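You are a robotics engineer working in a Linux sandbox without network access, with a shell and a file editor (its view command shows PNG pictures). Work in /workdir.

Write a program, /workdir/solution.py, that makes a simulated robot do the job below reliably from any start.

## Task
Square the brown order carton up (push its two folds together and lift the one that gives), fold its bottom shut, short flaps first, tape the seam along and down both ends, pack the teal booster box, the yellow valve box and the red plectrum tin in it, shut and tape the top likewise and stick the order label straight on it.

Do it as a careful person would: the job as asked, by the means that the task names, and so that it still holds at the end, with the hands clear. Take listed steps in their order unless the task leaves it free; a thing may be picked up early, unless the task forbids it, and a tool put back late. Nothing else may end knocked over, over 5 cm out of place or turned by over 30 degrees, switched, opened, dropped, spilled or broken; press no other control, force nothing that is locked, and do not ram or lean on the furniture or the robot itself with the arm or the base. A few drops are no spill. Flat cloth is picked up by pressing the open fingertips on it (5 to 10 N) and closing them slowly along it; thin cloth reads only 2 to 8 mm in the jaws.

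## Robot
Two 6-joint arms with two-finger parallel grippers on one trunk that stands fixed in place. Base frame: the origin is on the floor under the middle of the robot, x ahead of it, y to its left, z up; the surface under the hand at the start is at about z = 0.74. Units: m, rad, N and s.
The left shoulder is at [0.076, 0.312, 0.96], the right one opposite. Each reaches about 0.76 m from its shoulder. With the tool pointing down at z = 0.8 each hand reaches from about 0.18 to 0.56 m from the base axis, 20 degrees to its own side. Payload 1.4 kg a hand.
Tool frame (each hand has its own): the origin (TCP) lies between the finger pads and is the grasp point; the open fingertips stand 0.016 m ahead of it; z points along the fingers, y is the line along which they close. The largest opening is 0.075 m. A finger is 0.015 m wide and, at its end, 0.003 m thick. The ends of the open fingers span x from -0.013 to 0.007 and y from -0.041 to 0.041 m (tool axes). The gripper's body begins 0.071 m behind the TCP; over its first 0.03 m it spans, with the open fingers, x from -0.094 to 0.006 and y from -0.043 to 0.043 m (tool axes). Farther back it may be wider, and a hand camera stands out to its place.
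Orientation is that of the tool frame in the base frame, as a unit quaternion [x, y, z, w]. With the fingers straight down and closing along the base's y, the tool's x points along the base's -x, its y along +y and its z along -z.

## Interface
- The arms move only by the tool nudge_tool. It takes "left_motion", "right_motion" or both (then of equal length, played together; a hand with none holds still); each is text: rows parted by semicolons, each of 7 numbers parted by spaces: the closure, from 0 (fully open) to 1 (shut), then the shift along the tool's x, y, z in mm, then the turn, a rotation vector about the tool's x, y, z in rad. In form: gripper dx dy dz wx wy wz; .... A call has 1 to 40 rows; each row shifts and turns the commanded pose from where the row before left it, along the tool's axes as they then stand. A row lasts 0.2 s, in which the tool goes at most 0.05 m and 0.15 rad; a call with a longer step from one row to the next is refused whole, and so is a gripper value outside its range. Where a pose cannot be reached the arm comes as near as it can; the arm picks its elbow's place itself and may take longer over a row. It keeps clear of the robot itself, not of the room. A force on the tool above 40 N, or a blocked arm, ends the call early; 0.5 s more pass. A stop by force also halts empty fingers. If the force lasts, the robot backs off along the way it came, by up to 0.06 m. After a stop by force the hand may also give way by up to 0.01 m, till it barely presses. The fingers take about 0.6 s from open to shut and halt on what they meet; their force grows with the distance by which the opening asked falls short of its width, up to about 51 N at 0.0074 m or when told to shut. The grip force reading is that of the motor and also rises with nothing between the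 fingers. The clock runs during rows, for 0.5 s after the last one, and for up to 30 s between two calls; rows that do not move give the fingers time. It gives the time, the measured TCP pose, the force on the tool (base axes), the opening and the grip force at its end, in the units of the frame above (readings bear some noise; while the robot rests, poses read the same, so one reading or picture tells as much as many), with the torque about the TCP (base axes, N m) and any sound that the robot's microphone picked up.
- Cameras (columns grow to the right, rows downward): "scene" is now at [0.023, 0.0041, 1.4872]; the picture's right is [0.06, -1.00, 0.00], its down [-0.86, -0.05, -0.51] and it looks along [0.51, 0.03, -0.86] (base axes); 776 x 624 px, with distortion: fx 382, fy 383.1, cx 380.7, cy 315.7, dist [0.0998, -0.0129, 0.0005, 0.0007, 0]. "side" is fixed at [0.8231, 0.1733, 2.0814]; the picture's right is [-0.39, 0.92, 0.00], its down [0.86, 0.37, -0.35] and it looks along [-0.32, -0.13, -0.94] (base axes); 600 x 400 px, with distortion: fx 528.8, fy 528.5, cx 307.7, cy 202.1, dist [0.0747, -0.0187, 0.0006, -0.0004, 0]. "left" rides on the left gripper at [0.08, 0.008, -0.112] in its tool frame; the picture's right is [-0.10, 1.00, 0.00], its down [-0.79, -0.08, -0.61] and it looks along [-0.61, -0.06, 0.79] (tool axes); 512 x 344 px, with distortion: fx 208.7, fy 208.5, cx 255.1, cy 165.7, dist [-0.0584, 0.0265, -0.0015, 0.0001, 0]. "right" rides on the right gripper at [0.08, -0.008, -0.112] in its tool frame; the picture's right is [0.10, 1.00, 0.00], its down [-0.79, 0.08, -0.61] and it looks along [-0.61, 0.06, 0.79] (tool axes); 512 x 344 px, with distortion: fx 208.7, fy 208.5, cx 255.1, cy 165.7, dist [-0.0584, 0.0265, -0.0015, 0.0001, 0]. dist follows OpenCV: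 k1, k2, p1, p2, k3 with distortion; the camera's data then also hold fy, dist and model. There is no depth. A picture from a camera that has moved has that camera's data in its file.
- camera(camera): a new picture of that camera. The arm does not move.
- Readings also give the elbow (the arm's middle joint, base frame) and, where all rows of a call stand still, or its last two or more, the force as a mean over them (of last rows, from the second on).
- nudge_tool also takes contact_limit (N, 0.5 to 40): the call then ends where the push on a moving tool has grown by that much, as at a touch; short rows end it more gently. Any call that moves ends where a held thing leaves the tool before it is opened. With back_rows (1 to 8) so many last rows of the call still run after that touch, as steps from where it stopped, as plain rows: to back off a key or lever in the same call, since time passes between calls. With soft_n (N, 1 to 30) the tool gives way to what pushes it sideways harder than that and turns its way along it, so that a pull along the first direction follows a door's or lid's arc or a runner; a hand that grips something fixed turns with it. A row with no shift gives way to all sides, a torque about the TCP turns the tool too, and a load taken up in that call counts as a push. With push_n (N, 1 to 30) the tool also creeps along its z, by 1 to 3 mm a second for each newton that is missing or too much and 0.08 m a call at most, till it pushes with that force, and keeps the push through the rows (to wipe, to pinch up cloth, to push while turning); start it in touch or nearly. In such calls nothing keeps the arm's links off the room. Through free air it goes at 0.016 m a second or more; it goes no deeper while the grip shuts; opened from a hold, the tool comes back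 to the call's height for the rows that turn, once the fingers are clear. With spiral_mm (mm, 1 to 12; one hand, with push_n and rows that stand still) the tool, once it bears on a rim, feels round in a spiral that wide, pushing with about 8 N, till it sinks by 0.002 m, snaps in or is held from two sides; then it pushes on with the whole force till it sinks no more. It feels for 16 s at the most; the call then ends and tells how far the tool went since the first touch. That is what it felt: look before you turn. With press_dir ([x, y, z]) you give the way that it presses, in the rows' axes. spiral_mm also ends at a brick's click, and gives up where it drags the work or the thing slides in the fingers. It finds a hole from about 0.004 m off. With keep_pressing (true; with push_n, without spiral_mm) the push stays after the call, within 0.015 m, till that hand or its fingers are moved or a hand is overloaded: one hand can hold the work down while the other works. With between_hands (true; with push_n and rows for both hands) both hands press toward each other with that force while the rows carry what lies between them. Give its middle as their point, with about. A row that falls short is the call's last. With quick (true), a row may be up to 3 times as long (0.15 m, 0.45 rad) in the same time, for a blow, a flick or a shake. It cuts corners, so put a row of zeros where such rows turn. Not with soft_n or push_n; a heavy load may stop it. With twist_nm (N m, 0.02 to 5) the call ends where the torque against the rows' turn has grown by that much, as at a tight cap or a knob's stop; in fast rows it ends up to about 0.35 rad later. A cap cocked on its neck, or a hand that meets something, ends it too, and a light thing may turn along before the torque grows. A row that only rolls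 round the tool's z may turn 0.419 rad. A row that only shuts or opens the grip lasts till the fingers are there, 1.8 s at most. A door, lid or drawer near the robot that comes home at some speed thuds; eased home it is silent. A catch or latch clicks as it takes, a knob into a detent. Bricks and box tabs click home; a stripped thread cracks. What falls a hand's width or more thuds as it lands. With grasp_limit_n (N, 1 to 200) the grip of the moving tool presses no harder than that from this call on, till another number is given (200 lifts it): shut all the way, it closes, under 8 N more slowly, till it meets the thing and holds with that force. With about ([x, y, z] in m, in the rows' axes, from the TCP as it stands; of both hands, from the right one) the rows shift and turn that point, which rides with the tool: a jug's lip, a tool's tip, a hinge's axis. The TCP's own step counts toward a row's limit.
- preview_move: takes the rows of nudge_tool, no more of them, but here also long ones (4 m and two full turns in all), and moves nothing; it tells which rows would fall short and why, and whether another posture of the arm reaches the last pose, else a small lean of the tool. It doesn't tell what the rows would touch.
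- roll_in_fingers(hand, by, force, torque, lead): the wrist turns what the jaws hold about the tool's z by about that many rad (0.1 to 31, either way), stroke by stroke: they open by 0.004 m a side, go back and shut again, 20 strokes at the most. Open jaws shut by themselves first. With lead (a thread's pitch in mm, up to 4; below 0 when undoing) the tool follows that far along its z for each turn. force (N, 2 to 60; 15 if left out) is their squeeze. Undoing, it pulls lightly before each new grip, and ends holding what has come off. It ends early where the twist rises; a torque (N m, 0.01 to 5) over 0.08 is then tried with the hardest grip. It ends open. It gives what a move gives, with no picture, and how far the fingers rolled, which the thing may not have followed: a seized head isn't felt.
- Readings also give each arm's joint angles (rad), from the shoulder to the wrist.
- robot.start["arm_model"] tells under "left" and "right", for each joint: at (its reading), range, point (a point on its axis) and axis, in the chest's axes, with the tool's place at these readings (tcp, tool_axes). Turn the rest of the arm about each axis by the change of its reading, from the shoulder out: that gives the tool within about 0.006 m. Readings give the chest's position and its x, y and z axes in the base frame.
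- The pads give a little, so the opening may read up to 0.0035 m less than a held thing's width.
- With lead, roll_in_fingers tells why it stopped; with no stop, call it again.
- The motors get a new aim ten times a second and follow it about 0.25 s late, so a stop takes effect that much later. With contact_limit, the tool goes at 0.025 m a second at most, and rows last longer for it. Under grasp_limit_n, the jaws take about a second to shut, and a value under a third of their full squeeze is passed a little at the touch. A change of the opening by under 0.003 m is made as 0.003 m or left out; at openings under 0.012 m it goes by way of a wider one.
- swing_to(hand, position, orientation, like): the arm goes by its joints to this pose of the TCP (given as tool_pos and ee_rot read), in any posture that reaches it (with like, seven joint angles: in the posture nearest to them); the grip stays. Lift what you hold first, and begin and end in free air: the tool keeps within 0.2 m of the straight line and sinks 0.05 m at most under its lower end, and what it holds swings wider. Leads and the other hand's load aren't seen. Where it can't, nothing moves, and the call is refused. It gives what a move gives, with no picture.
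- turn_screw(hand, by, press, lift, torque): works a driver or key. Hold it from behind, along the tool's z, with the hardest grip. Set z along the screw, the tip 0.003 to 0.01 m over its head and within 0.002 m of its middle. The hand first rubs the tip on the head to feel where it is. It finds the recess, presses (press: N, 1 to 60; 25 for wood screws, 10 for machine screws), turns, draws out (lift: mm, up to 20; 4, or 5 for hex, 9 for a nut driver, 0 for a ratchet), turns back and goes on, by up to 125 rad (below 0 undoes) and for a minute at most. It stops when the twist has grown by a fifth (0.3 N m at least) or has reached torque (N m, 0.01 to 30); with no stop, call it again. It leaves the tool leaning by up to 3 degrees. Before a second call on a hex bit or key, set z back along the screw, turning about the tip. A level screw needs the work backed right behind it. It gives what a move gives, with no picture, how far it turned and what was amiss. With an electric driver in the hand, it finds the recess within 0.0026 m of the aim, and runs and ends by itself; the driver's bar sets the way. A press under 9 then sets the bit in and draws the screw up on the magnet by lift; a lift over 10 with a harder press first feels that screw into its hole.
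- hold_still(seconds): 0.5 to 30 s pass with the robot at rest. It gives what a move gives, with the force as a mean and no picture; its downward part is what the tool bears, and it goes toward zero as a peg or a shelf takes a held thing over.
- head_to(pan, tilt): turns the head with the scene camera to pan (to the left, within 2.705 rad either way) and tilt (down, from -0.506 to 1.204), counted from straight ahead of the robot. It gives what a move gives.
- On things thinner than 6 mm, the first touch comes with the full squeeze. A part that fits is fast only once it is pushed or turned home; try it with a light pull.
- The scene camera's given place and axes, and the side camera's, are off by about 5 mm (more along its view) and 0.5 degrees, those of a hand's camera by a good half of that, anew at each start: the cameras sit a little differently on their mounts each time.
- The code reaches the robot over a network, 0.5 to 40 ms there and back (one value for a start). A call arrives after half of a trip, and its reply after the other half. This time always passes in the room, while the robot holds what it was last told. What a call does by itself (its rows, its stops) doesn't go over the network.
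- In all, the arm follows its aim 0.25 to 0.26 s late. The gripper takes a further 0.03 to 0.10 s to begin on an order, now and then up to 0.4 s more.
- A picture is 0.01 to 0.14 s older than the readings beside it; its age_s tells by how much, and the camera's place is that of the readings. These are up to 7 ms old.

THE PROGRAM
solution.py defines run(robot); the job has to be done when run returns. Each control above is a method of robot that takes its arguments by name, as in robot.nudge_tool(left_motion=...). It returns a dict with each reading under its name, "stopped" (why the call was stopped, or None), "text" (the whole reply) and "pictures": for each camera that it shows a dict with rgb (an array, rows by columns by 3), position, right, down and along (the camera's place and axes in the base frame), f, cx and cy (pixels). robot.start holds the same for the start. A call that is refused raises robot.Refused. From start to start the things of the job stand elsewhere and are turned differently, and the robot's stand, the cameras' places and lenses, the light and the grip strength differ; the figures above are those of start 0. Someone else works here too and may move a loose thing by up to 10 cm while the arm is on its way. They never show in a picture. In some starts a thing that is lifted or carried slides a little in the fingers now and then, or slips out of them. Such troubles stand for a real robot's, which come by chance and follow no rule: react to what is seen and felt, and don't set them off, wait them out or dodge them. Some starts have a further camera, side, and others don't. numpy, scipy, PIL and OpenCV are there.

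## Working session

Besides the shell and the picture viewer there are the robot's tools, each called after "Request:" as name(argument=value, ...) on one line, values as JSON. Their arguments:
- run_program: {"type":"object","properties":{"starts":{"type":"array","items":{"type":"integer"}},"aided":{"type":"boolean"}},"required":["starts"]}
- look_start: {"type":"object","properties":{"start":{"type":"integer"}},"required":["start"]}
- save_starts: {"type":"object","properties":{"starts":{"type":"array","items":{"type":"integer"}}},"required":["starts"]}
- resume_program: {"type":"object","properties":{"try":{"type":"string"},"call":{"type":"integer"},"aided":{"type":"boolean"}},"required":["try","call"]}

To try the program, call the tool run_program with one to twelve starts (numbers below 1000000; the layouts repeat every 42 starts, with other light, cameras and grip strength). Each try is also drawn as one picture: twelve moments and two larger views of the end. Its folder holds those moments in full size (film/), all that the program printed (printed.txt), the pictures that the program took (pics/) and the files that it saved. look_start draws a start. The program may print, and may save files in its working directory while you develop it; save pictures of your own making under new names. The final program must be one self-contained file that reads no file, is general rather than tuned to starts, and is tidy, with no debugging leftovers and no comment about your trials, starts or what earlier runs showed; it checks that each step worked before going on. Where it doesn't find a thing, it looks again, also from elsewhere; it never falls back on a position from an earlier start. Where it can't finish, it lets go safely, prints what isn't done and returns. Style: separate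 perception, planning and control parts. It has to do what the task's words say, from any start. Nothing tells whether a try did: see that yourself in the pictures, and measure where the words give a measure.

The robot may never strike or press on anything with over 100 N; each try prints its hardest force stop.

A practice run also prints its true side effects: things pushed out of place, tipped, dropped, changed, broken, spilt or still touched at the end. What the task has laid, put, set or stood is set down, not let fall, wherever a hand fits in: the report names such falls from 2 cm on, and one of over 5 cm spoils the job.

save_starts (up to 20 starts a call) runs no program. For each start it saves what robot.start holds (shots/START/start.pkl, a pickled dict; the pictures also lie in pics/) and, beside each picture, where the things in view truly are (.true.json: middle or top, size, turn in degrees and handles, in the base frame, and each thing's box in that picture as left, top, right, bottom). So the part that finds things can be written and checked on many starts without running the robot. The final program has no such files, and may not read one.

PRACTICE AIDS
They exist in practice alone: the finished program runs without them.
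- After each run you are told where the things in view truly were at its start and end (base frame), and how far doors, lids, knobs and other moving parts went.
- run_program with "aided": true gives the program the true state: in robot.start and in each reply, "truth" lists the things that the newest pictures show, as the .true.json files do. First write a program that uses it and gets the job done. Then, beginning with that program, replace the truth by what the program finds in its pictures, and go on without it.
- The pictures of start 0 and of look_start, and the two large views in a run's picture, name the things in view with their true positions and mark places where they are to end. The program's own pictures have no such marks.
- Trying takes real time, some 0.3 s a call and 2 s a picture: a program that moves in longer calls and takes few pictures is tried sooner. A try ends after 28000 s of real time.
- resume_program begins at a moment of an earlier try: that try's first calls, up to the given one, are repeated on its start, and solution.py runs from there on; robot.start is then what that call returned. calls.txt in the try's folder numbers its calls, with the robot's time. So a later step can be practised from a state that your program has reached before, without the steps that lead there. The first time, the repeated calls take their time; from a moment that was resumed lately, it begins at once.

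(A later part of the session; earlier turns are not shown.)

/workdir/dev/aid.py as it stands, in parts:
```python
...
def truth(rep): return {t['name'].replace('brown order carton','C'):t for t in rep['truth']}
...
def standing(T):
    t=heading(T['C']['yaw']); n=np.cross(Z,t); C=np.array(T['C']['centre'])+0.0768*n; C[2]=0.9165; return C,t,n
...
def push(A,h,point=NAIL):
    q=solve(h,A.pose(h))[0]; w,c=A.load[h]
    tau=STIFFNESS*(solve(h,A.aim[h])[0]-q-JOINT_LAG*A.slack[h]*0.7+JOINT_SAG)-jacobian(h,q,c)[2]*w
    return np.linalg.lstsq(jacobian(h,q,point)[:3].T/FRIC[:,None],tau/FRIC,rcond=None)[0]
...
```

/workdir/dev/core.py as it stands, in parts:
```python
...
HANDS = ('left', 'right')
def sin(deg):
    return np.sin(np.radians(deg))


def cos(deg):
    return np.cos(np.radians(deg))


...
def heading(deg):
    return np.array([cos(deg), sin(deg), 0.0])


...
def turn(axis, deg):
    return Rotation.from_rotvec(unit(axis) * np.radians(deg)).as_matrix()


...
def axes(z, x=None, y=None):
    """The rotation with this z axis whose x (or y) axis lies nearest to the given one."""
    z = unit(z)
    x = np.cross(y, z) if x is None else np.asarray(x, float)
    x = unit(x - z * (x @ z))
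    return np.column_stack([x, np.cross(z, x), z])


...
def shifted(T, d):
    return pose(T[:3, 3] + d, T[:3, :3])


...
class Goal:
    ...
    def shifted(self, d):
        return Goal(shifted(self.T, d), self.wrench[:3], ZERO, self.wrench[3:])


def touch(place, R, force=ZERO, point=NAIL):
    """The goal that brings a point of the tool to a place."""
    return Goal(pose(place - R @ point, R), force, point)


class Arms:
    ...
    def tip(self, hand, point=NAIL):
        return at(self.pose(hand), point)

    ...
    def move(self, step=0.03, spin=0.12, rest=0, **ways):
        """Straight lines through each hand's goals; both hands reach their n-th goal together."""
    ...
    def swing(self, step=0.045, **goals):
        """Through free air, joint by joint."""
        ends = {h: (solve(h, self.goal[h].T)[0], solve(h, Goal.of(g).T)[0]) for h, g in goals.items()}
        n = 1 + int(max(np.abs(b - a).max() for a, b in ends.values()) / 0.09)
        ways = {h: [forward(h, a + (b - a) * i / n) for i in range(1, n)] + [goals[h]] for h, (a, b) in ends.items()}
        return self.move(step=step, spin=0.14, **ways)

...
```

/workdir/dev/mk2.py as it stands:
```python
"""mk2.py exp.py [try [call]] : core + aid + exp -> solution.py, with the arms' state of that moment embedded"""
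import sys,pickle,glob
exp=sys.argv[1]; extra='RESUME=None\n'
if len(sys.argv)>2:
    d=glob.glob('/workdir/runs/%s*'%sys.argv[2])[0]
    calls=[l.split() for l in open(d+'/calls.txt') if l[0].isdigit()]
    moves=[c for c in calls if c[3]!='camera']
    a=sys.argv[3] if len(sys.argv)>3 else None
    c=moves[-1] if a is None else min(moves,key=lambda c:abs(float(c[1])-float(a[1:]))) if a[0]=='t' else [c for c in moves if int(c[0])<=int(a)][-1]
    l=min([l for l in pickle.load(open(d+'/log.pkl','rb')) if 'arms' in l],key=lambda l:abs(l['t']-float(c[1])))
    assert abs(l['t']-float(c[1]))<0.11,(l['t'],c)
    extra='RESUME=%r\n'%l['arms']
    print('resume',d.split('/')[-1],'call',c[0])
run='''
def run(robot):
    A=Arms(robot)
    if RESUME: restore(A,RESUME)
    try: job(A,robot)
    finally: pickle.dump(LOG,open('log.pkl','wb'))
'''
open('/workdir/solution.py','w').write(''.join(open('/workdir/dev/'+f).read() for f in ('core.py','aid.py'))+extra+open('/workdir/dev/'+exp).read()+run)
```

```bash
cd /workdir; for e in e10 e13 e17 e19 e27 e28 e29 e30 e31 e32 e33; do echo "#### $e"; cat dev/$e.py; done
```

```text
#### e10
L,W,H,FL,TH=.22,.15,.10,.075,.0035
def held(h,p,R,off,F):
    return bearing(h,pose(p-R@off,R),F,p)
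def job(A,robot):
    def state(tag):
        T=show(A,tag); a,b=at(A.read('left'),eL),at(A.read('right'),eR); print('    tips',a,b,'D %.3f'%np.linalg.norm(a-b),'lean',[round(np.degrees(np.arcsin(A.read(h)[:3,2]@u))) for h in HANDS]); return T
    c,u=np.array([0.465,0.09,0.74]),heading(-90)
    P=lambda a,z: c+a*u+z*Z
    w=0.012; RL,RR=tool(u,30),tool(u,-30); A.closure['right']=1-w/0.075
    eL=NAIL-0.003*Y; eR=NAIL+(w/2+0.003)*Y; O=np.zeros(3)
    A.move(step=0.015,left=held('left',P(-0.12,0.02),RL,eL,O),right=held('right',P(0.272,0.035),RR,eR,O))
    A.move(step=0.01,left=held('left',P(-0.12,-0.005),RL,eL,O),right=held('right',P(0.272,0.001),RR,eR,O))
    A.move(step=0.008,left=held('left',P(-0.11,0),RL,eL,4*u-4*Z),right=held('right',P(0.26,0.003),RR,eR,-4*u))
    state('touch')
    def arc(th,F):
        t=np.radians(th); p=P(0.11+W*np.cos(t),TH+W*np.sin(t)); d=unit(p-P(-0.11,TH))
        return held('left',P(-0.11,0),RL,eL,F*(d@u)*u-4*Z),held('right',p,RR,eR,-F*d)
    for th,F in ((2,10),(12,16),(14,22),(25,20),(35,15),(50,12),(65,10),(80,8),(95,7)):
        l,r=arc(th,F); A.move(step=0.008,left=l,right=r); state('%d %d'%(th,F))
    A.move(step=0.015,left=held('left',P(-0.115,0),RL,eL,-3*Z),right=held('right',P(0.25,0.14),RR,eR,O)); state('free')
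    robot.hold_still(seconds=5); state('free')
#### e13
def job(A,robot):
    state=lambda tag: cstate(A,tag)
    c,u=np.array([0.463,0.086,0.74]),heading(-90)
    P=lambda a,z: c+a*u+z*Z
    RL=tool(u,30); eL=NAIL-0.003*Y
    def corner(th,M,pre,w):
        t=np.radians(th); p=np.radians(max(55,th/2)); rad=np.cos(t)*u+np.sin(t)*Z; tan=-np.sin(t)*u+np.cos(t)*Z
        b=w*np.cos(p)/np.sin(t); R=tool(u,np.degrees(p)-90)
        G=pose(P(0.11,TH)+(W-b)*rad-TH*tan-R@(NAIL-w/2*Y),R)
        return bearing('right',G,M/(W-b/2)*tan-pre*Z)
    for w in (0.03,0.05):
        A.closure['right']=1-w/0.075; A.move(step=0.005,right=corner(90,0.4,2,w))
    A.move(step=0.01,left=held('left',P(-0.11,0.015),RL,eL,2*u))
    c=c+0.07*u
    A.move(step=0.01,left=held('left',P(-0.11,0.015),RL,eL,4*u),right=corner(90,0.4,0,w)); T=state('shift')
    c,u=carton(T)
    A.move(step=0.01,right=corner(95,0.4,6,w))
    A.move(step=0.03,left=[held('left',P(-0.13,0.02),RL,eL),held('left',P(-0.27,0.2),RL,eL)]); state('left off')
    A.move(step=0.01,right=[corner(th,0.4,5,w) for th in (110,125,135)]); state('over')
    robot.hold_still(seconds=9)
    A.move(step=0.01,right=[shifted(corner(th,0.1,0,w),0.012*Z) for th in (125,110,95)]); state('back')
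    A.move(step=0.02,right=held('right',P(0.16,0.2),tool(u,-35),NAIL)); T=state('free')
    c,u=carton(T); v=np.cross(Z,u); C=c+(W/2+TH)*Z
    A.closure.update(left=0,right=0)
    edge=np.array([-0.013,0,TIP])
    def clasp(C,beta,gap,F):
        w=np.cos(np.radians(beta))*v-np.sin(np.radians(beta))*Z; out={}
        for h,m in (('left',u),('right',-u)):
            out[h]=held(h,C-(L/2+TH+gap)*m,clasp_tool(m,w,35),edge,F*m+(0.6*Z if F else 0))
        return out
    def chainmove(items,**kw): return A.move(left=[i['left'] for i in items],right=[i['right'] for i in items],**kw)
    b0=35
    print([[round(solve(h,g)[1],2) for h,g in clasp(C+dz*Z,b0+db,0,0).items()] for dz,db in ((0.12,0),(0,0),(0.09,0),(0.09,45),(0.09,90),(0.05,90))])
    A.swing(**clasp(C+0.10*Z,b0,0.04,0)); A.move(**clasp(C,b0,0.03,0)); state('ready')
    A.move(step=0.01,**clasp(C,b0,0,7)); state('clasp')
    C2=np.array([0.42,0,0.91])
    A.move(step=0.015,**clasp(C+0.05*Z,b0,0,7)); state('lift')
    chainmove([clasp(C2,b0+d,0,7) for d in (15,30,45)],step=0.015,spin=0.08); state('45')
    chainmove([clasp(C2,b0+d,0,7) for d in (60,75,90)],step=0.015,spin=0.08); state('90')
    C2[2]=0.865
    A.move(step=0.01,**clasp(C2,b0+90,0,7)); state('down')
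    A.move(step=0.01,**clasp(C2,b0+90,0.03,0)); state('open')
#### e17
def chain2(A,items,**kw): return A.move(left=[i['left'] for i in items],right=[i['right'] for i in items],**kw)
def job(A,robot):
    state=lambda tag: cstate(A,tag)
    x0,y0,yaw=.465,-.022,-88; x1,y1=.41,0; az=-90; psi=58
    def B(s,lift):
        R=turn(Z,yaw+(az-yaw)*s)@turn(X,-90*s)
        return pose([x0+(x1-x0)*s,y0+(y1-y0)*s,.74+np.abs(R[2])@[.114,.125,.0785]+lift],R)
    G=B(0,0)@flap_grip(-25,psi); G[2,3]-=0.012; v=B(0,0)[:3,1]
    A.closure['right']=0
    A.move(right=shifted(A.aim['right'],0.05*Z))
    A.swing(right=shifted(G,-0.07*v+0.06*Z)); A.move(right=[shifted(G,-0.06*v),G],step=0.015)
    A.closure['right']=1
    A.move(right=B(0,0)@flap_grip(-25,psi),step=0.004,rest=2); state('pinch')
    A.move(right=[B(s,0.015)@flap_grip(-25+15*s,psi) for s in np.linspace(0.1,1,10)],step=0.025,spin=0.1); state('turn')
    G=B(1,-0.006)@flap_grip(-10,psi)
    A.move(right=G,step=0.008); T=state('down')
    A.grip(right=0.5); A.move(right=shifted(G,0.06*Z-0.05*Y),step=0.015); T=state('free')
    t=heading(T['C']['yaw']); n=np.cross(Z,t); C=np.array(T['C']['centre'])+0.0768*n; C[2]=0.9165; print(C)
    def press(phi,p,d=0.055,off=0):
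        out={}; p=np.radians(p)
        for h,e in (('left',-1),('right',1)):
            f=np.radians(phi); along=np.cos(f)*Z-np.sin(f)*e*t; o=np.sin(f)*Z+np.cos(f)*e*t
            R=axes(-np.cos(p)*e*t-np.sin(p)*Z,x=e*t)
            out[h]=held(h,C+e*0.11*t+d*along+(TH+off)*o,R,NAIL,-3*o*(off==0))
        return out
    A.closure.update(left=0,right=0)
    P=press(0,50,off=0.03)
    A.swing(**{h:shifted(g,0.06*Z) for h,g in P.items()}); A.move(**P); A.settle(**P); state('ready')
    chain2(A,[press(*a) for a in ((0,50),(25,55))],step=0.008); state('25')
    chain2(A,[press(*a) for a in ((50,58),(75,60))],step=0.01); state('75')
    chain2(A,[press(100,62,d=0.045)],step=0.01); state('100')
    chain2(A,[press(125,65,d=0.04)],step=0.01); state('125'); robot.camera(camera='left'); robot.camera(camera='right')
    robot.hold_still(seconds=8)
    chain2(A,[press(90,60,off=0.02),press(50,55,off=0.05)],step=0.015); state('free')
#### e19
def job(A,robot):
    state=lambda tag: cstate(A,tag)
    for h in HANDS: sync(A,h,A.pose(h))
    T=state('start'); C,t,n=standing(T); print(C)
    def press(phi,p,d=0.055,off=0,F=3):
        out={}
        for h,e in (('left',-1),('right',1)):
            along=cos(phi)*Z-sin(phi)*e*t; o=sin(phi)*Z+cos(phi)*e*t
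            R=axes(-cos(p)*e*t-sin(p)*Z,x=e*t)
            out[h]=touch(C+e*0.11*t+d*along+(TH+off)*o,R,-F*o*(off==0))
        return out
    A.opening.update(left=.04,right=.04)
    P=press(0,50,off=0.03)
    A.swing(**{h:g.shifted(0.06*Z) for h,g in P.items()}); A.move(**P); state('ready')
    A.both([press(*a) for a in ((0,50),(25,55))],step=0.008); state('25')
    A.both([press(*a) for a in ((50,58),(75,60))],step=0.01); state('75')
    A.both([press(100,62,d=0.05,F=5)],step=0.01); state('100')
    A.both([press(125,68,d=0.045,F=6)],step=0.01); state('125')
    A.both([press(140,72,d=0.045,F=6)],step=0.01); state('140'); robot.camera(camera='left')
    A.wait(8)
    A.both([press(90,65,d=0.045,off=0.005),press(90,60,off=0.04)],step=0.015); state('free')
    A.move(**{h:A.goal[h].shifted(0.06*Z+0.08*e*t) for h,e in (('left',-1),('right',1))}); state('away')
#### e27
def job(A,robot):
    state=lambda tag: cstate(A,tag)
    T=state('start'); C,t,n=standing(T)
    C1=np.array([.43,-.02,0]); a0=bearing(-t); g=flap_grip(-2,45)
    B=lambda f,lift=0: pose([*(C+f*(C1-C))[:2],.866+lift],turn(Z,a0+f*(150-a0))@turn(X,-90))
    G=B(0)@g
    A.opening.update(left=.04)
    A.swing(left=shifted(G,0.07*Z),right=pose([.33,-.33,.98],axes([.5,0,-.86],x=-X)))
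    A.move(left=G,step=0.015)
    A.jaws(left=0,rest=2)
    A.move(left=[B(f,0.003)@g for f in np.linspace(0,1,8)]+[B(1)@g],step=0.02,spin=0.08)
    A.jaws(left=.04); A.move(left=A.goal['left'].shifted(0.06*Z)); T=state('free')
    C,t,n=standing(T); C[2]=.9175
    def press(phi,p,d=0.058,off=0,F=7):
        out={}
        for h,e,a in (('left',n,heading(-70)),('right',-n,n)):
            along=cos(phi)*Z-sin(phi)*e; o=sin(phi)*Z+cos(phi)*e
            R=axes(cos(p)*a-sin(p)*Z,x=-a)
            out[h]=touch(C+e*0.0768+d*along+(TH/2+.003+off)*o,R,-F*o*(off==0))
        return out
    P=press(0,45,off=0.03); A.opening.update(left=0)
    A.move(left=A.goal['left'].shifted(0.15*n))
    A.swing(**{h:g.shifted(0.04*Z) for h,g in P.items()}); A.move(**P)
    A.both([press(0,45,F=3),press(10,45,F=6)],step=0.008)
    for phi in (18,26,35,45,57,70):
        A.both([press(phi,45,d=.058-.006*phi/70,F=6.5+phi/25)],step=0.008)
        for h in HANDS: A.insist(h)
    state('70')
    A.both([press(90,47,d=0.045,F=9)],step=0.01); state('90')
    A.wait(9); A.relax()
    A.both([press(70,47,d=0.045,off=0.005),press(40,47,off=0.04)],step=0.015); T=state('free')
    C,t,n=standing(T); C[2]=.919; Tv=-t; N=np.cross(Z,Tv)
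    R=axes(cos(60)*t-sin(60)*Z,x=-t); P=C+0.05*Tv
    A.opening.update(left=.06,right=.06)
    G0=pose([0.402,-0.317,0.769]); nat=gun_grip(0.03,10,False); rev=gun_grip(0.035,15,True)
    A.move(left=A.goal['left'].shifted(0.05*Z),right=A.goal['right'].shifted(0.03*Z-0.05*n))
    A.swing(left=touch(P+0.07*Z,R),right=shifted(G0@nat,0.15*Z))
    A.move(left=[touch(P+0.035*Z,R,-4*Z),touch(P+0.015*Z,R,-10*Z),touch(P,R,-16*Z)],step=0.008); state('down')
    A.move(right=G0@nat,rest=1); A.jaws(right=0,rest=2); A.load['right']=(4,at(inv(nat),COM))
    A.move(right=shifted(G0@nat,0.04*Z),step=0.015)
    G1=pose(np.array([0.50,-0.30,0.769])-turn(Z,60)@ROLL,turn(Z,60))
    A.move(right=shifted(G1@nat,0.04*Z),step=0.02,spin=0.08); A.move(right=G1@nat,step=0.01); A.load['right']=(0,ZERO); A.move(right=G1@nat,rest=1)
    G1=A.pose('right')@inv(nat)
    A.jaws(right=.06); A.move(right=shifted(G1@nat,0.09*Z))
    G1=pose([*G1[:2,3],0.769],turn(Z,bearing(G1[:3,0])))
    A.swing(right=shifted(G1@rev,0.09*Z)); A.move(right=G1@rev,rest=1); print(solve('right',G1@rev))
    A.jaws(right=0,rest=2); A.load['right']=(4,at(inv(rev),COM))
    A.move(right=shifted(G1@rev,0.2*Z),step=0.02)
    rp=at(inv(rev),ROLLER)
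    def gun(s,z,lam,Ft=0,Fz=0,lat=0): return Goal(gun_at(C+s*Tv+z*Z+lat*N,Tv,lam)@rev,Ft*Tv+Fz*Z,rp)
    A.swing(right=gun(-.16,.0,20,lat=.12),step=0.025); gstate(A,'stage',rev,C,Tv)
    A.move(right=gun(-.155,-.05,3,lat=-.004),step=0.015,rest=1); gstate(A,'ready',rev,C,Tv)
#### e28
def job(A,robot):
    state=lambda tag: cstate(A,tag)
    T=state('start'); C,t,n=standing(T); C[2]=.9175
    out={'left':n,'right':-n}; aim={'left':heading(-92),'right':n}; SK=TH/2+.003
    def press(h,phi,d=None,off=0,F=0):
        d=d or .056-.008*phi/90
        p=15+phi/3; along,o=cos(phi)*Z-sin(phi)*out[h], sin(phi)*Z+cos(phi)*out[h]; a=aim[h]
        lag=max(0,phi-8)
        return touch(C+.0768*out[h]+d*along+(SK+off)*o,axes(cos(p)*a-sin(p)*Z,x=-a),-F*(sin(lag)*Z+cos(lag)*out[h]))
    def bend(h,other,stay):
        for phi in (10,20,30,42,55,70,85):
            F=min(6.5,phi/4)
            ok=A.strive(**{h:press(h,phi,F=F),**stay(F*cos(phi))}); state('%d %s'%(phi,ok))
    A.opening.update(left=0,right=.04)
    A.move(left=A.goal['left'].shifted(0.15*n))
    A.swing(left=press('left',0,.06,.04),right=press('right',0,.08,.04)); A.move(left=press('left',0,.018,.0),right=press('right',0,off=.003),step=.015)
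    G=A.goal['left'].T
    bend('right','left',lambda f: dict(left=Goal(G,-f*n)))
    A.relax()
    A.move(left=[press('left',0,.02,.01),press('left',0,off=.005)],right=Goal(press('right',90).T,-16*Z),step=.015); T=state('second')
    bend('left','right',lambda f: {})
    A.relax()
    A.move(**{h:Goal(press(h,90).T,-11*Z) for h in HANDS}); state('90')
    A.wait(10)
    A.both([{h:press(h,*a) for h in HANDS} for a in ((70,.05,.005),(40,.05,.04))],step=0.015); T=state('free')
#### e29
def job(A,robot):
    state=lambda tag: cstate(A,tag)
    T=state('start')
    C,t,n=standing(T); C[2]=.919; Tv=-t; N=np.cross(Z,Tv)
    R=axes(cos(60)*t-sin(60)*Z,x=-t); P=C+0.05*Tv
    A.opening.update(left=.065,right=.06)
    G0=pose([0.402,-0.317,0.769]); nat=gun_grip(0.03,10,False); rev=gun_grip(0.035,15,True)
    A.move(left=A.goal['left'].shifted(0.05*Z),right=A.goal['right'].shifted(0.03*Z-0.05*n))
    A.swing(left=touch(P+0.07*Z,R),right=shifted(G0@nat,0.15*Z))
    A.move(right=G0@nat,rest=1); A.jaws(right=0,rest=2); A.load['right']=(4,at(inv(nat),COM))
    A.move(right=shifted(G0@nat,0.04*Z),step=0.015)
    G1=pose(np.array([0.50,-0.30,0.769])-turn(Z,60)@ROLL,turn(Z,60))
    A.move(right=shifted(G1@nat,0.04*Z),step=0.02,spin=0.08); A.move(right=G1@nat,step=0.01); A.load['right']=(0,ZERO); A.move(right=G1@nat,rest=1)
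    G1=A.pose('right')@inv(nat)
    A.jaws(right=.06); A.move(right=shifted(G1@nat,0.09*Z))
    G1=pose([*G1[:2,3],0.769],turn(Z,bearing(G1[:3,0])))
    A.swing(right=shifted(G1@rev,0.09*Z)); A.move(right=G1@rev,rest=1); print(solve('right',G1@rev))
    A.jaws(right=0,rest=2); A.load['right']=(4,at(inv(rev),COM))
    A.move(right=shifted(G1@rev,0.2*Z),step=0.02)
    rp=at(inv(rev),ROLLER)
    def gun(s,z,lam,Ft=0,Fz=0,lat=0): return Goal(gun_at(C+s*Tv+z*Z+lat*N,Tv,lam)@rev,Ft*Tv+Fz*Z,rp)
    A.swing(right=gun(-.16,.0,20,lat=.12),step=0.025); gstate(A,'stage',rev,C,Tv)
    A.move(left=[touch(P+0.035*Z,R,-4*Z),touch(P+0.015*Z,R,-10*Z),touch(P,R,-16*Z)],step=0.008); state('down')
    A.move(right=gun(-.155,-.05,3,lat=-.004),step=0.015,rest=1); gstate(A,'ready',rev,C,Tv)
    for c in ('left','right','side'): robot.camera(camera=c)
#### e30
def job(A,robot):
    T=truth(robot.camera(camera='scene'))
    C,t,n=standing(T); C[2]=.919; Tv=-t; N=np.cross(Z,Tv)
    rev=gun_grip(0.035,15,True); rp=at(inv(rev),ROLLER); E=.1137; r=.012
    def gun(s,z,lam,Ft=0,Fz=0,lat=-.005): return Goal(gun_at(C+s*Tv+(z+.007)*Z+lat*N,Tv,lam)@rev,Ft*Tv+Fz*Z,rp)
    st=lambda tag: gstate(A,tag,rev,C,Tv)
    A.move(right=gun(-E-r,-.055,2,2),step=0.008); st('touch')
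    A.move(right=gun(-E-r,-.055,2,6),step=0.008,rest=1); st('press')
    A.move(right=[gun(-E-r,-.045,2,6,2),gun(-E-r,-.015,2,6,2)],step=0.008); st('up')
    s0=(A.tip('right',rp)-C)@Tv
    for z in (.008,.016,.024,.032):
        A.move(right=gun(-E-r,z,3,4,2),step=0.008,rest=1); st('rim %.3f'%z)
        if (A.tip('right',rp)-C)@Tv>s0+.006: break
    A.move(right=[gun(-E+.006,z,5,2,0),gun(-E+.008,r+.003,7,2,-5)],step=0.008); st('corner')
    A.move(right=gun(-.08,r,10,2,-6),step=0.008); st('top')
    A.move(right=gun(-.04,r,10,2,-6),step=0.008); st('top'); robot.camera(camera='left')
    a=heading(-80); R=axes(cos(40)*a-sin(40)*Z,x=-a); P=C-.062*N
    G=A.goal['left'].T
    A.move(left=[Goal(G,-8*Z),shifted(G,.025*Z)],step=0.01); st('left up')
    A.opening['left']=0
    A.move(left=[shifted(G,.03*Z-.1*N),touch(P+.03*Z-.02*N,R)]); A.move(left=[touch(P+.005*Z,R),touch(P,R,-12*Z)],step=0.01); st('left on')
    A.move(right=gun(.03,r,20,2,-6),step=0.008); st('top')
    A.move(right=gun(.08,r,32,2,-6),step=0.008,spin=.05); st('top')
    A.move(right=gun(.105,r,45,1,-4),step=0.008,spin=.05); st('top')
    A.move(right=[gun(E+r*sin(a),r*cos(a),46+a/15,-4*sin(a),-3*cos(a)-sin(a)) for a in (0,30,60,90)],step=0.008); st('corner')
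    A.move(right=gun(E+r,-.03,52,-5,-1),step=0.008); st('wall')
    A.move(right=gun(E+r,-.055,52,-5,-1),step=0.008); st('wall'); robot.camera(camera='side')
    for lam in (42,32,22):
        A.move(right=gun(E+r,-.055,lam,-4,0),step=0.008,spin=.05); st('cut %d'%lam)
    robot.camera(camera='side')
    A.move(right=gun(E+r+.025,-.055,25),step=0.008); st('off'); robot.camera(camera='side')
    A.move(right=gun(E+r+.025,.05,25),step=0.012); st('off'); robot.camera(camera='side')
#### e31
def job(A,robot):
    state=lambda tag: cstate(A,tag)
    T=truth(robot.camera(camera='scene'))
    C,t,n=standing(T); C[2]=.919; Tv=-t; N=np.cross(Z,Tv)
    rev=gun_grip(0.035,15,True)
    G1=pose(np.array([0.50,-0.30,0.769])-turn(Z,60)@ROLL,turn(Z,60))
    A.move(left=[Goal(A.goal['left'].T),shifted(A.goal['left'].T,.04*Z),shifted(A.goal['left'].T,.06*Z-.08*N)],step=.02)
    A.move(right=gun_at(C-.05*Tv+.06*Z+.1*N,Tv,25)@rev,step=.025)
    A.swing(right=shifted(G1@rev,0.15*Z),step=.025); A.move(right=shifted(G1@rev,0.02*Z),step=.02); A.move(right=G1@rev,step=.008)
    A.load['right']=(0,ZERO); A.move(right=G1@rev,rest=1); A.jaws(right=.06); A.move(right=shifted(G1@rev,0.1*Z)); A.opening['right']=0
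    T=state('parked'); print(T.get('red tape gun'))
    C,t,n=standing(T); Tv=-t; N=np.cross(Z,Tv)
    def clasp(s,z,F=0,gap=0,roll=0):
        out={}
        for h,m,a,p,e in (('left',N,-92,22,1),('right',-N,bearing(-N)-5,28,-1)):
            d=cos(p)*heading(a)-sin(p)*Z
            R=turn(d,e*roll)@axes(d,x=-heading(a))
            out[h]=touch(np.array([C[0],C[1],z])+s*Tv-(.0785+.003+gap)*m,R,F*m+.45*Z*(F>0))
        return out
    P=clasp(-.07,.832,gap=.025,roll=-25)
    A.swing(**{h:g.shifted(.12*Z) for h,g in P.items()}); A.move(**P); state('ready')
    A.both([clasp(-.07,.832,4.5,roll=-25)],step=.008,rest=1); state('clasp')
    for s,z in ((-.05,.88),(-.02,.93),(-.02,.96),(-.02,.98)):
        A.both([clasp(s,z,4.5,roll=-25)],step=.012,rest=1); T=state('%.2f'%z); print(T['C'])
    robot.camera(camera='side')
    A.both([clasp(-.02,.98,10,roll=-25),clasp(-.02,.98,10,roll=35)],step=.012,rest=1); T=state('rolled'); print(T['C']); robot.camera(camera='side')
    for s,z in ((-.01,.945),(.03,.91),(.055,.87),(.07,.83)):
        A.both([clasp(s,z,6,roll=35)],step=.012,rest=1); T=state('%.2f'%z)
    A.both([clasp(.07,.83,0,.025,roll=35)],step=.012); state('free'); robot.camera(camera='side')
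#### e32
def job(A,robot):
    def state(tag):
        T=cstate(A,tag); c=lambda k: np.array(T[k]['centre']) if k in T else None
        for w in ('front','back'):
            a,b=c('C' if w=='front' else 'C back wall'),c('C %s top flap'%w)
            if a is not None and b is not None: d=b-a; print('    theta %.0f'%(np.degrees(np.arctan2(-d@heading(168),-d[2]))%360),a); break
        return T
    T=truth(robot.camera(camera='scene'))
    C,t,n=standing(T); C[2]=0; a0=bearing(-t); a1=168
    def clasp(s,z,F=0,gap=0,az=a1):
        out={}; Tv=heading(az); N=np.cross(Z,Tv)
        for h,e,g,b,a in (('left',1,35,45,az),('right',-1,35,65,a1)):
            w=-cos(b)*heading(a)-sin(b)*Z; m=e*N
            out[h]=touch(C+z*Z+s*Tv-(.0785+gap)*m,axes(cos(g)*e*heading(a+90)+sin(g)*w,x=-w),F*m+.45*Z*(F>0),np.array([.007,0,.016]))
        return out
    A.move(**{h:A.goal[h].shifted(.08*Z+.03*e*n) for h,e in (('left',1),('right',-1))})
    P=clasp(-.04,.83,gap=.025,az=a0)
    A.swing(**{h:g.shifted(.08*Z) for h,g in P.items()}); A.move(**P); state('ready')
    A.both([clasp(-.04,.83,5,az=a0)],step=.008,rest=1); state('clasp')
    A.both([clasp(-.04,.835,5)],step=.008,rest=1); state('yawed')
    for s,z in ((-.03,.88),(-.02,.91),(-.02,.95)):
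        A.both([clasp(s,z,5)],step=.01,rest=1); T=state('%.2f'%z)
    A.wait(1.5); state('hang')
    for s,z in ((-.02,.935),(.02,.915),(.05,.885),(.06,.85),(.06,.83)):
        A.both([clasp(s,z,5)],step=.01,rest=1); T=state('%.2f'%z)
    A.both([clasp(.06,.83,0,.025)],step=.012); state('free'); robot.camera(camera='side')
#### e33
def job(A,robot):
    T=truth(robot.camera(camera='scene'))
    A.move(**{h:A.goal[h].shifted(.12*Z+.1*Y*(1 if h=='left' else -1)) for h in HANDS})
    h='right'; a=heading(35); b=np.cross(Z,a)
    for name,w,z,pt in (('perp',0,-Z,NAIL),('perp open',.04,-Z,NAIL),('+x',0,turn(b,-30)@-Z,[.007,0,.016]),('-x',0,turn(b,15)@-Z,[-.013,0,.016]),('side',0,turn(a,30)@-Z,NAIL)):
      for surf in ('box','table'):
        T=truth(robot.camera(camera='scene')); C,t,n=standing(T); C[2]=.919; c0=np.array(T['C']['centre'])
        P=C-.045*n if surf=='box' else np.array([.36,-.25,.74])
        R=axes(z,x=-a); A.opening[h]=w; pt=np.array(pt)
        A.move(right=touch(np.array([*P[:2],.96]),R,point=pt)); A.move(right=touch(P+.01*Z,R,point=pt)); A.move(right=touch(P,R,-9*Z,point=pt),step=.008,rest=1)
        p0=A.tip(h,pt); out=[]
        for d in (.03,-.03):
            A.move(right=touch(P+d*b,R,-9*Z,point=pt),step=.006,rest=1); f=push(A,h,pt)
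            c1=np.array(truth(robot.camera(camera='scene'))['C']['centre'])
            out.append('tip %3.0f box %3.0f Ft %.1f Fn %.1f'%((A.tip(h,pt)-p0)@b*1000,(c1-c0)@b*1000,f@b,f[2]))
        print(name,surf,out)
        A.move(right=[touch(P,R,-9*Z,point=pt),touch(P+.01*Z,R,point=pt)],step=.01); A.move(right=touch(np.array([*P[:2],.96]),R,point=pt))
```

View /workdir/start0/pics/000_scene.png

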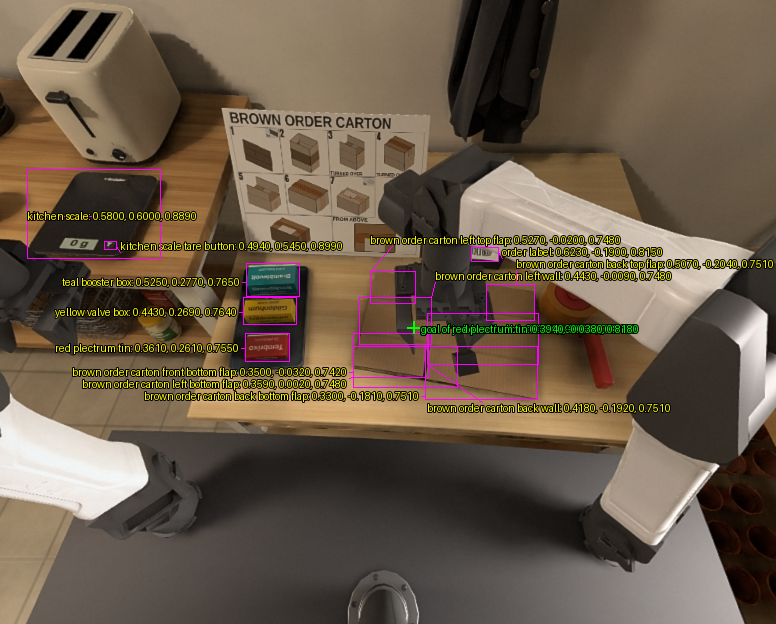

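```bash
cd /workdir; cat > dev/e34.py <<'E'
def job(A,robot):
    T=truth(robot.camera(camera='scene'))
    A.move(**{h:A.goal[h].shifted(.14*Z+.1*Y*(1 if h=='left' else -1)) for h in HANDS})
    h='right'; a=heading(35); b=np.cross(Z,a)
    for p,rho,w in ((58,0,0),(58,10,0),(58,20,0),(58,35,0),(58,60,0),(58,90,0),(58,112,0),(72,0,0),(72,45,0),(72,90,0),(72,112,0),(58,0,.02),(58,-20,0),(58,-60,0),(40,0,0),(40,20,0)):
        T=truth(robot.camera(camera='scene')); C,t,n=standing(T); C[2]=.919; c0=np.array(T['C']['centre'])
        P=C-.035*n
        z=cos(p)*a-sin(p)*Z; R=turn(z,rho)@axes(z,x=-a); A.opening[h]=w
        m=R.T@-Z; pt=np.array([.007 if m[0]>0 else -.008,0,.016])
        G=touch(P+.03*Z,R,point=pt)
        A.swing(right=G); A.move(right=touch(P+.01*Z,R,point=pt)); A.move(right=touch(P,R,-7*Z,point=pt),step=.008,rest=1)
        p0=A.tip(h,pt); out=[]
        for d in (.03,-.02):
            A.move(right=touch(P+d*b,R,-7*Z,point=pt),step=.006,rest=1); f=push(A,h,pt)
            c1=truth(robot.camera(camera='scene')); C1,_,_=standing(c1)
            out.append('tip %3.0f box %3.0f Ft %.1f Fn %.1f'%((A.tip(h,pt)-p0)@b*1000,(C1-C)@b*1000,f@b,f[2]))
        print(p,rho,w,m.round(2),'z %.3f'%p0[2],out)
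        A.move(right=[touch(P,R,-7*Z,point=pt),touch(P+.01*Z,R,point=pt)],step=.01); A.move(right=G)
E
python3 dev/mk2.py e34.py 051 217; ls runs | tail -5
```

```text
resume 051_start8 call 217
051_start8
052_start8
053_start8
054_start8
055_start8
```

Request:
resume_program(try="051_start8", call=217, aided=true)

```text
start 8: the program ran to its end; ended at 450 s after 162 calls; force stops 0; side effects: none; picture: runs/056_start8/film.png
truly, at the start (base frame, m): brown order carton middle [0.465, 0.09, 0.742], turned -90.0 degrees; teal booster box middle [0.403, 0.35, 0.765], turned -90.0 degrees; brown order carton inside top [0.42, 0.09, 0.818], turned -90.0 degrees; yellow valve box middle [0.486, 0.35, 0.764], turned -90.0 degrees; red plectrum tin middle [0.568, 0.35, 0.755], turned -90.0 degrees; order label middle [0.669, -0.15, 0.815], turned -90.0 degrees; brown order carton back bottom flap middle [0.376, -0.06, 0.751], turned to 0.0 degrees (shut 90.0, open 0.0); brown order carton front bottom flap middle [0.376, 0.09, 0.742], turned to 0.0 degrees (shut 90.0, open 0.0); brown order carton left bottom flap middle [0.38, 0.125, 0.748], turned to 0.0 degrees (shut 90.0, open 0.0); brown order carton back wall middle [0.465, -0.06, 0.751], turned to 178.0 degrees (shut 90.0, open 0.0); order tray middle [0.485, 0.35, 0.746], turned -90.0 degrees; brown order carton left wall middle [0.465, 0.125, 0.748], turned to 2.0 degrees (shut 90.0, open 0.0); brown order carton back top flap middle [0.554, -0.06, 0.751], turned to 0.0 degrees (shut 90.0, open 0.0); brown order carton left top flap middle [0.55, 0.125, 0.748], turned to 0.0 degrees (shut 90.0, open 0.0); brown order carton front top flap middle [0.554, 0.09, 0.742], turned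 to 0.0 degrees (shut 90.0, open 0.0); red tape gun middle [0.496, -0.3, 0.769], turned 0.0 degrees
truly, at the end (base frame, m): brown order carton middle [0.399, -0.072, 0.866], turned -27.0 degrees; teal booster box middle [0.403, 0.35, 0.765], turned -90.0 degrees; brown order carton inside top [0.434, -0.004, 0.911], turned -27.0 degrees; yellow valve box middle [0.486, 0.35, 0.764], turned -90.0 degrees; red plectrum tin middle [0.568, 0.35, 0.755], turned -90.0 degrees; order label middle [0.669, -0.15, 0.815], turned -90.0 degrees; brown order carton front bottom flap middle [0.416, -0.039, 0.916], turned to 90.4 degrees (shut 90.0, open 0.0); brown order carton back bottom flap middle [0.458, 0.027, 0.917], turned to 89.8 degrees (shut 90.0, open 0.0); brown order carton left bottom flap middle [0.371, 0.027, 0.911], turned to 92.8 degrees (shut 90.0, open 0.0); brown order carton back wall middle [0.475, 0.061, 0.866], turned to 92.6 degrees (shut 90.0, open 0.0); brown order carton left wall middle [0.338, 0.046, 0.866], turned to 87.4 degrees (shut 90.0, open 0.0); brown order carton right wall middle [0.536, -0.057, 0.866], turned to 87.4 degrees (shut 90.0, open 0.0); brown order carton front top flap middle [0.401, -0.068, 0.778], turned to 7.8 degrees (shut 90.0, open 0.0); brown order carton back top flap middle [0.475, 0.061, 0.778], turned to 1.0 degrees (shut 90.0, open 0.0); brown order carton left top flap middle [0.338, 0.046, 0.781], turned to 0.9 degrees (shut 90.0, open 0.0); brown order carton right top flap middle [0.536, -0.057, 0.781], turned to 0.0 degrees (shut 90.0, open 0.0)
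truly, parts that move: brown order carton back bottom flap turns from 90 (shut) to 0 (open) degrees: 0 at the start, 0 to 90.5 on the way, 89.8 at the end; brown order carton front bottom flap turns from 90 (shut) to 0 (open) degrees: 0 at the start, 0 to 90.4 on the way, 90.4 at the end; brown order carton left bottom flap turns from 90 (shut) to 0 (open) degrees: 0 at the start, 0 to 93 on the way, 92.8 at the end; brown order carton back wall turns from 90 (shut) to 0 (open) degrees: 178 at the start, 92.6 to 178 on the way, 92.6 at the end; brown order carton left wall turns from 90 (shut) to 0 (open) degrees: 2 at the start, 2 to 87.4 on the way, 87.4 at the end; brown order carton back top flap turns from 90 (shut) to 0 (open) degrees: 0 at the start, -0.1 to 5.9 on the way, 1 at the end; brown order carton left top flap turns from 90 (shut) to 0 (open) degrees: 0 at the start, 0 to 1 on the way, 0.9 at the end; brown order carton front top flap turns from 90 (shut) to 0 (open) degrees: 0 at the start, 0 to 12.8 on the way, 7.8 at the end
  ! reach left -0.181 [ 0.027  1.201  0.244  1.717  0.384 -1.156]
58 0 0 [ 0.53 -0.    0.85] z 0.920 ['tip   5 box   2 Ft 3.1 Fn -8.7', 'tip  -3 box   1 Ft -3.0 Fn -8.8']
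58 10 0 [ 0.52 -0.09  0.85] z 0.920 ['tip   6 box   1 Ft 3.2 Fn -8.9', 'tip  -3 box  -1 Ft -2.9 Fn -8.1']
58 20 0 [ 0.5  -0.18  0.85] z 0.920 ['tip   6 box   1 Ft 3.4 Fn -8.5', 'tip  -4 box  -2 Ft -2.6 Fn -7.7']
58 35 0 [ 0.43 -0.3   0.85] z 0.921 ['tip   7 box   3 Ft 3.1 Fn -8.7', 'tip  -4 box  -1 Ft -2.8 Fn -7.7']
58 60 0 [ 0.26 -0.46  0.85] z 0.921 ['tip   7 box   3 Ft 3.6 Fn -9.0', 'tip  -4 box  -1 Ft -2.6 Fn -6.9']
58 90 0 [ 0.   -0.53  0.85] z 0.921 ['tip   7 box   3 Ft 3.5 Fn -9.5', 'tip  -4 box  -0 Ft -2.9 Fn -6.7']
58 112 0 [-0.2  -0.49  0.85] z 0.922 ['tip  14 box  13 Ft 2.5 Fn -8.4', 'tip  -2 box   4 Ft -2.8 Fn -7.5']
72 0 0 [ 0.31 -0.    0.95] z 0.919 ['tip  13 box  10 Ft 2.6 Fn -7.9', 'tip  -6 box  -2 Ft -2.0 Fn -7.6']
72 45 0 [ 0.22 -0.22  0.95] z 0.919 ['tip   7 box   1 Ft 3.5 Fn -8.3', 'tip  -4 box  -2 Ft -2.5 Fn -6.6']
72 90 0 [-0.   -0.31  0.95] z 0.920 ['tip  15 box  10 Ft 2.5 Fn -8.5', 'tip  -3 box  -1 Ft -2.4 Fn -7.4']
72 112 0 [-0.12 -0.29  0.95] z 0.920 ['tip   6 box   3 Ft 3.8 Fn -8.8', 'tip  -5 box  -1 Ft -2.1 Fn -7.7']
58 0 0.02 [ 0.53 -0.    0.85] z 0.920 ['tip  13 box  11 Ft 2.3 Fn -8.6', 'tip   4 box  10 Ft -3.8 Fn -8.5']
58 -20 0 [0.5  0.18 0.85] z 0.921 ['tip  11 box   9 Ft 2.6 Fn -8.1', 'tip  -1 box   2 Ft -2.9 Fn -8.9']
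58 -60 0 [0.26 0.46 0.85] z 0.921 ['tip  14 box  12 Ft 2.3 Fn -7.7', 'tip  -4 box   0 Ft -2.9 Fn -9.1']
40 0 0 [0.77 0.   0.64] z 0.922 ['tip  28 box   0 Ft -0.2 Fn -7.8', 'tip -22 box   0 Ft -0.1 Fn -7.3']
40 20 0 [ 0.72 -0.26  0.64] z 0.922 ['tip  31 box   0 Ft -0.2 Fn -7.7', 'tip -21 box  -1 Ft -0.2 Fn -7.7']
```

```bash
cd /workdir; sed -i 's/for p,rho,w in .*/for p,rho,w in [(p,r,0) for r in (0,90,-50) for p in (54,50,46,42)]:/' dev/e34.py; sed -i 's/for d in (.03,-.02)/for d in (.025,)/' dev/e34.py; python3 dev/mk2.py e34.py 051 217
```

```text
resume 051_start8 call 217
```

Request:
resume_program(try="051_start8", call=217, aided=true)

```text
start 8: the program ran to its end; ended at 372 s after 98 calls; force stops 0; side effects: none; picture: runs/057_start8/film.png
truly, at the start (base frame, m): brown order carton middle [0.465, 0.09, 0.742], turned -90.0 degrees; teal booster box middle [0.403, 0.35, 0.765], turned -90.0 degrees; brown order carton inside top [0.42, 0.09, 0.818], turned -90.0 degrees; yellow valve box middle [0.486, 0.35, 0.764], turned -90.0 degrees; red plectrum tin middle [0.568, 0.35, 0.755], turned -90.0 degrees; order label middle [0.669, -0.15, 0.815], turned -90.0 degrees; brown order carton back bottom flap middle [0.376, -0.06, 0.751], turned to 0.0 degrees (shut 90.0, open 0.0); brown order carton front bottom flap middle [0.376, 0.09, 0.742], turned to 0.0 degrees (shut 90.0, open 0.0); brown order carton left bottom flap middle [0.38, 0.125, 0.748], turned to 0.0 degrees (shut 90.0, open 0.0); brown order carton back wall middle [0.465, -0.06, 0.751], turned to 178.0 degrees (shut 90.0, open 0.0); order tray middle [0.485, 0.35, 0.746], turned -90.0 degrees; brown order carton left wall middle [0.465, 0.125, 0.748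], turned to 2.0 degrees (shut 90.0, open 0.0); brown order carton back top flap middle [0.554, -0.06, 0.751], turned to 0.0 degrees (shut 90.0, open 0.0); brown order carton left top flap middle [0.55, 0.125, 0.748], turned to 0.0 degrees (shut 90.0, open 0.0); brown order carton front top flap middle [0.554, 0.09, 0.742], turned to 0.0 degrees (shut 90.0, open 0.0); red tape gun middle [0.496, -0.3, 0.769], turned 0.0 degrees
truly, at the end (base frame, m): brown order carton middle [0.395, -0.09, 0.866], turned -28.0 degrees; teal booster box middle [0.403, 0.35, 0.765], turned -90.0 degrees; brown order carton inside top [0.431, -0.022, 0.911], turned -28.0 degrees; yellow valve box middle [0.486, 0.35, 0.764], turned -90.0 degrees; red plectrum tin middle [0.568, 0.35, 0.755], turned -90.0 degrees; order label middle [0.669, -0.15, 0.815], turned -90.0 degrees; brown order carton front bottom flap middle [0.413, -0.056, 0.917], turned to 90.3 degrees (shut 90.0, open 0.0); brown order carton left bottom flap middle [0.368, 0.009, 0.911], turned to 92.9 degrees (shut 90.0, open 0.0); brown order carton back bottom flap middle [0.454, 0.009, 0.917], turned to 90.1 degrees (shut 90.0, open 0.0); brown order carton right bottom flap middle [0.5, -0.057, 0.907], turned to 98.8 degrees (shut 90.0, open 0.0); brown order carton left wall middle [0.335, 0.029, 0.866], turned to 87.4 degrees (shut 90.0, open 0.0); brown order carton back wall middle [0.472, 0.043, 0.866], turned to 92.6 degrees (shut 90.0, open 0.0); brown order carton right wall middle [0.532, -0.076, 0.866], turned to 87.4 degrees (shut 90.0, open 0.0); brown order carton front top flap middle [0.397, -0.085, 0.778], turned to 7.8 degrees (shut 90.0, open 0.0); brown order carton back top flap middle [0.472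, 0.043, 0.778], turned to 0.6 degrees (shut 90.0, open 0.0); brown order carton left top flap middle [0.335, 0.029, 0.781], turned to 1.0 degrees (shut 90.0, open 0.0)
truly, parts that move: brown order carton back bottom flap turns from 90 (shut) to 0 (open) degrees: 0 at the start, 0 to 90.5 on the way, 90.1 at the end; brown order carton front bottom flap turns from 90 (shut) to 0 (open) degrees: 0 at the start, 0 to 90.3 on the way, 90.3 at the end; brown order carton left bottom flap turns from 90 (shut) to 0 (open) degrees: 0 at the start, 0 to 93 on the way, 92.9 at the end; brown order carton back wall turns from 90 (shut) to 0 (open) degrees: 178 at the start, 92.6 to 178 on the way, 92.6 at the end; brown order carton left wall turns from 90 (shut) to 0 (open) degrees: 2 at the start, 2 to 87.4 on the way, 87.4 at the end; brown order carton back top flap turns from 90 (shut) to 0 (open) degrees: 0 at the start, 0 to 6.4 on the way, 0.6 at the end; brown order carton left top flap turns from 90 (shut) to 0 (open) degrees: 0 at the start, 0 to 1 on the way, 1 at the end; brown order carton front top flap turns from 90 (shut) to 0 (open) degrees: 0 at the start, 0 to 8.3 on the way, 7.8 at the end
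  ! reach left -0.181 [ 0.027  1.201  0.244  1.717  0.384 -1.156]
54 0 0 [ 0.59 -0.    0.81] z 0.921 ['tip   5 box   3 Ft 2.5 Fn -9.0']
50 0 0 [ 0.64 -0.    0.77] z 0.921 ['tip   4 box   1 Ft 2.6 Fn -9.6']
46 0 0 [0.69 0.   0.72] z 0.922 ['tip   5 box   3 Ft 2.6 Fn -9.2']
42 0 0 [ 0.74 -0.    0.67] z 0.922 ['tip  24 box  -0 Ft -0.1 Fn -8.0']
54 90 0 [ 0.   -0.59  0.81] z 0.922 ['tip   6 box   2 Ft 2.9 Fn -9.5']
50 90 0 [ 0.   -0.64  0.77] z 0.923 ['tip   7 box   2 Ft 2.8 Fn -9.3']
46 90 0 [ 0.   -0.69  0.72] z 0.923 ['tip   7 box   4 Ft 3.0 Fn -9.9']
42 90 0 [-0.   -0.74  0.67] z 0.923 ['tip  17 box   3 Ft 1.5 Fn -8.4']
54 -50 0 [0.38 0.45 0.81] z 0.922 ['tip   5 box   3 Ft 2.7 Fn -8.1']
50 -50 0 [0.41 0.49 0.77] z 0.922 ['tip   3 box   1 Ft 2.9 Fn -8.0']
46 -50 0 [0.45 0.53 0.72] z 0.923 ['tip   6 box   3 Ft 2.6 Fn -8.4']
42 -50 0 [0.48 0.57 0.67] z 0.923 ['tip  18 box   0 Ft 0.7 Fn -9.6']
```

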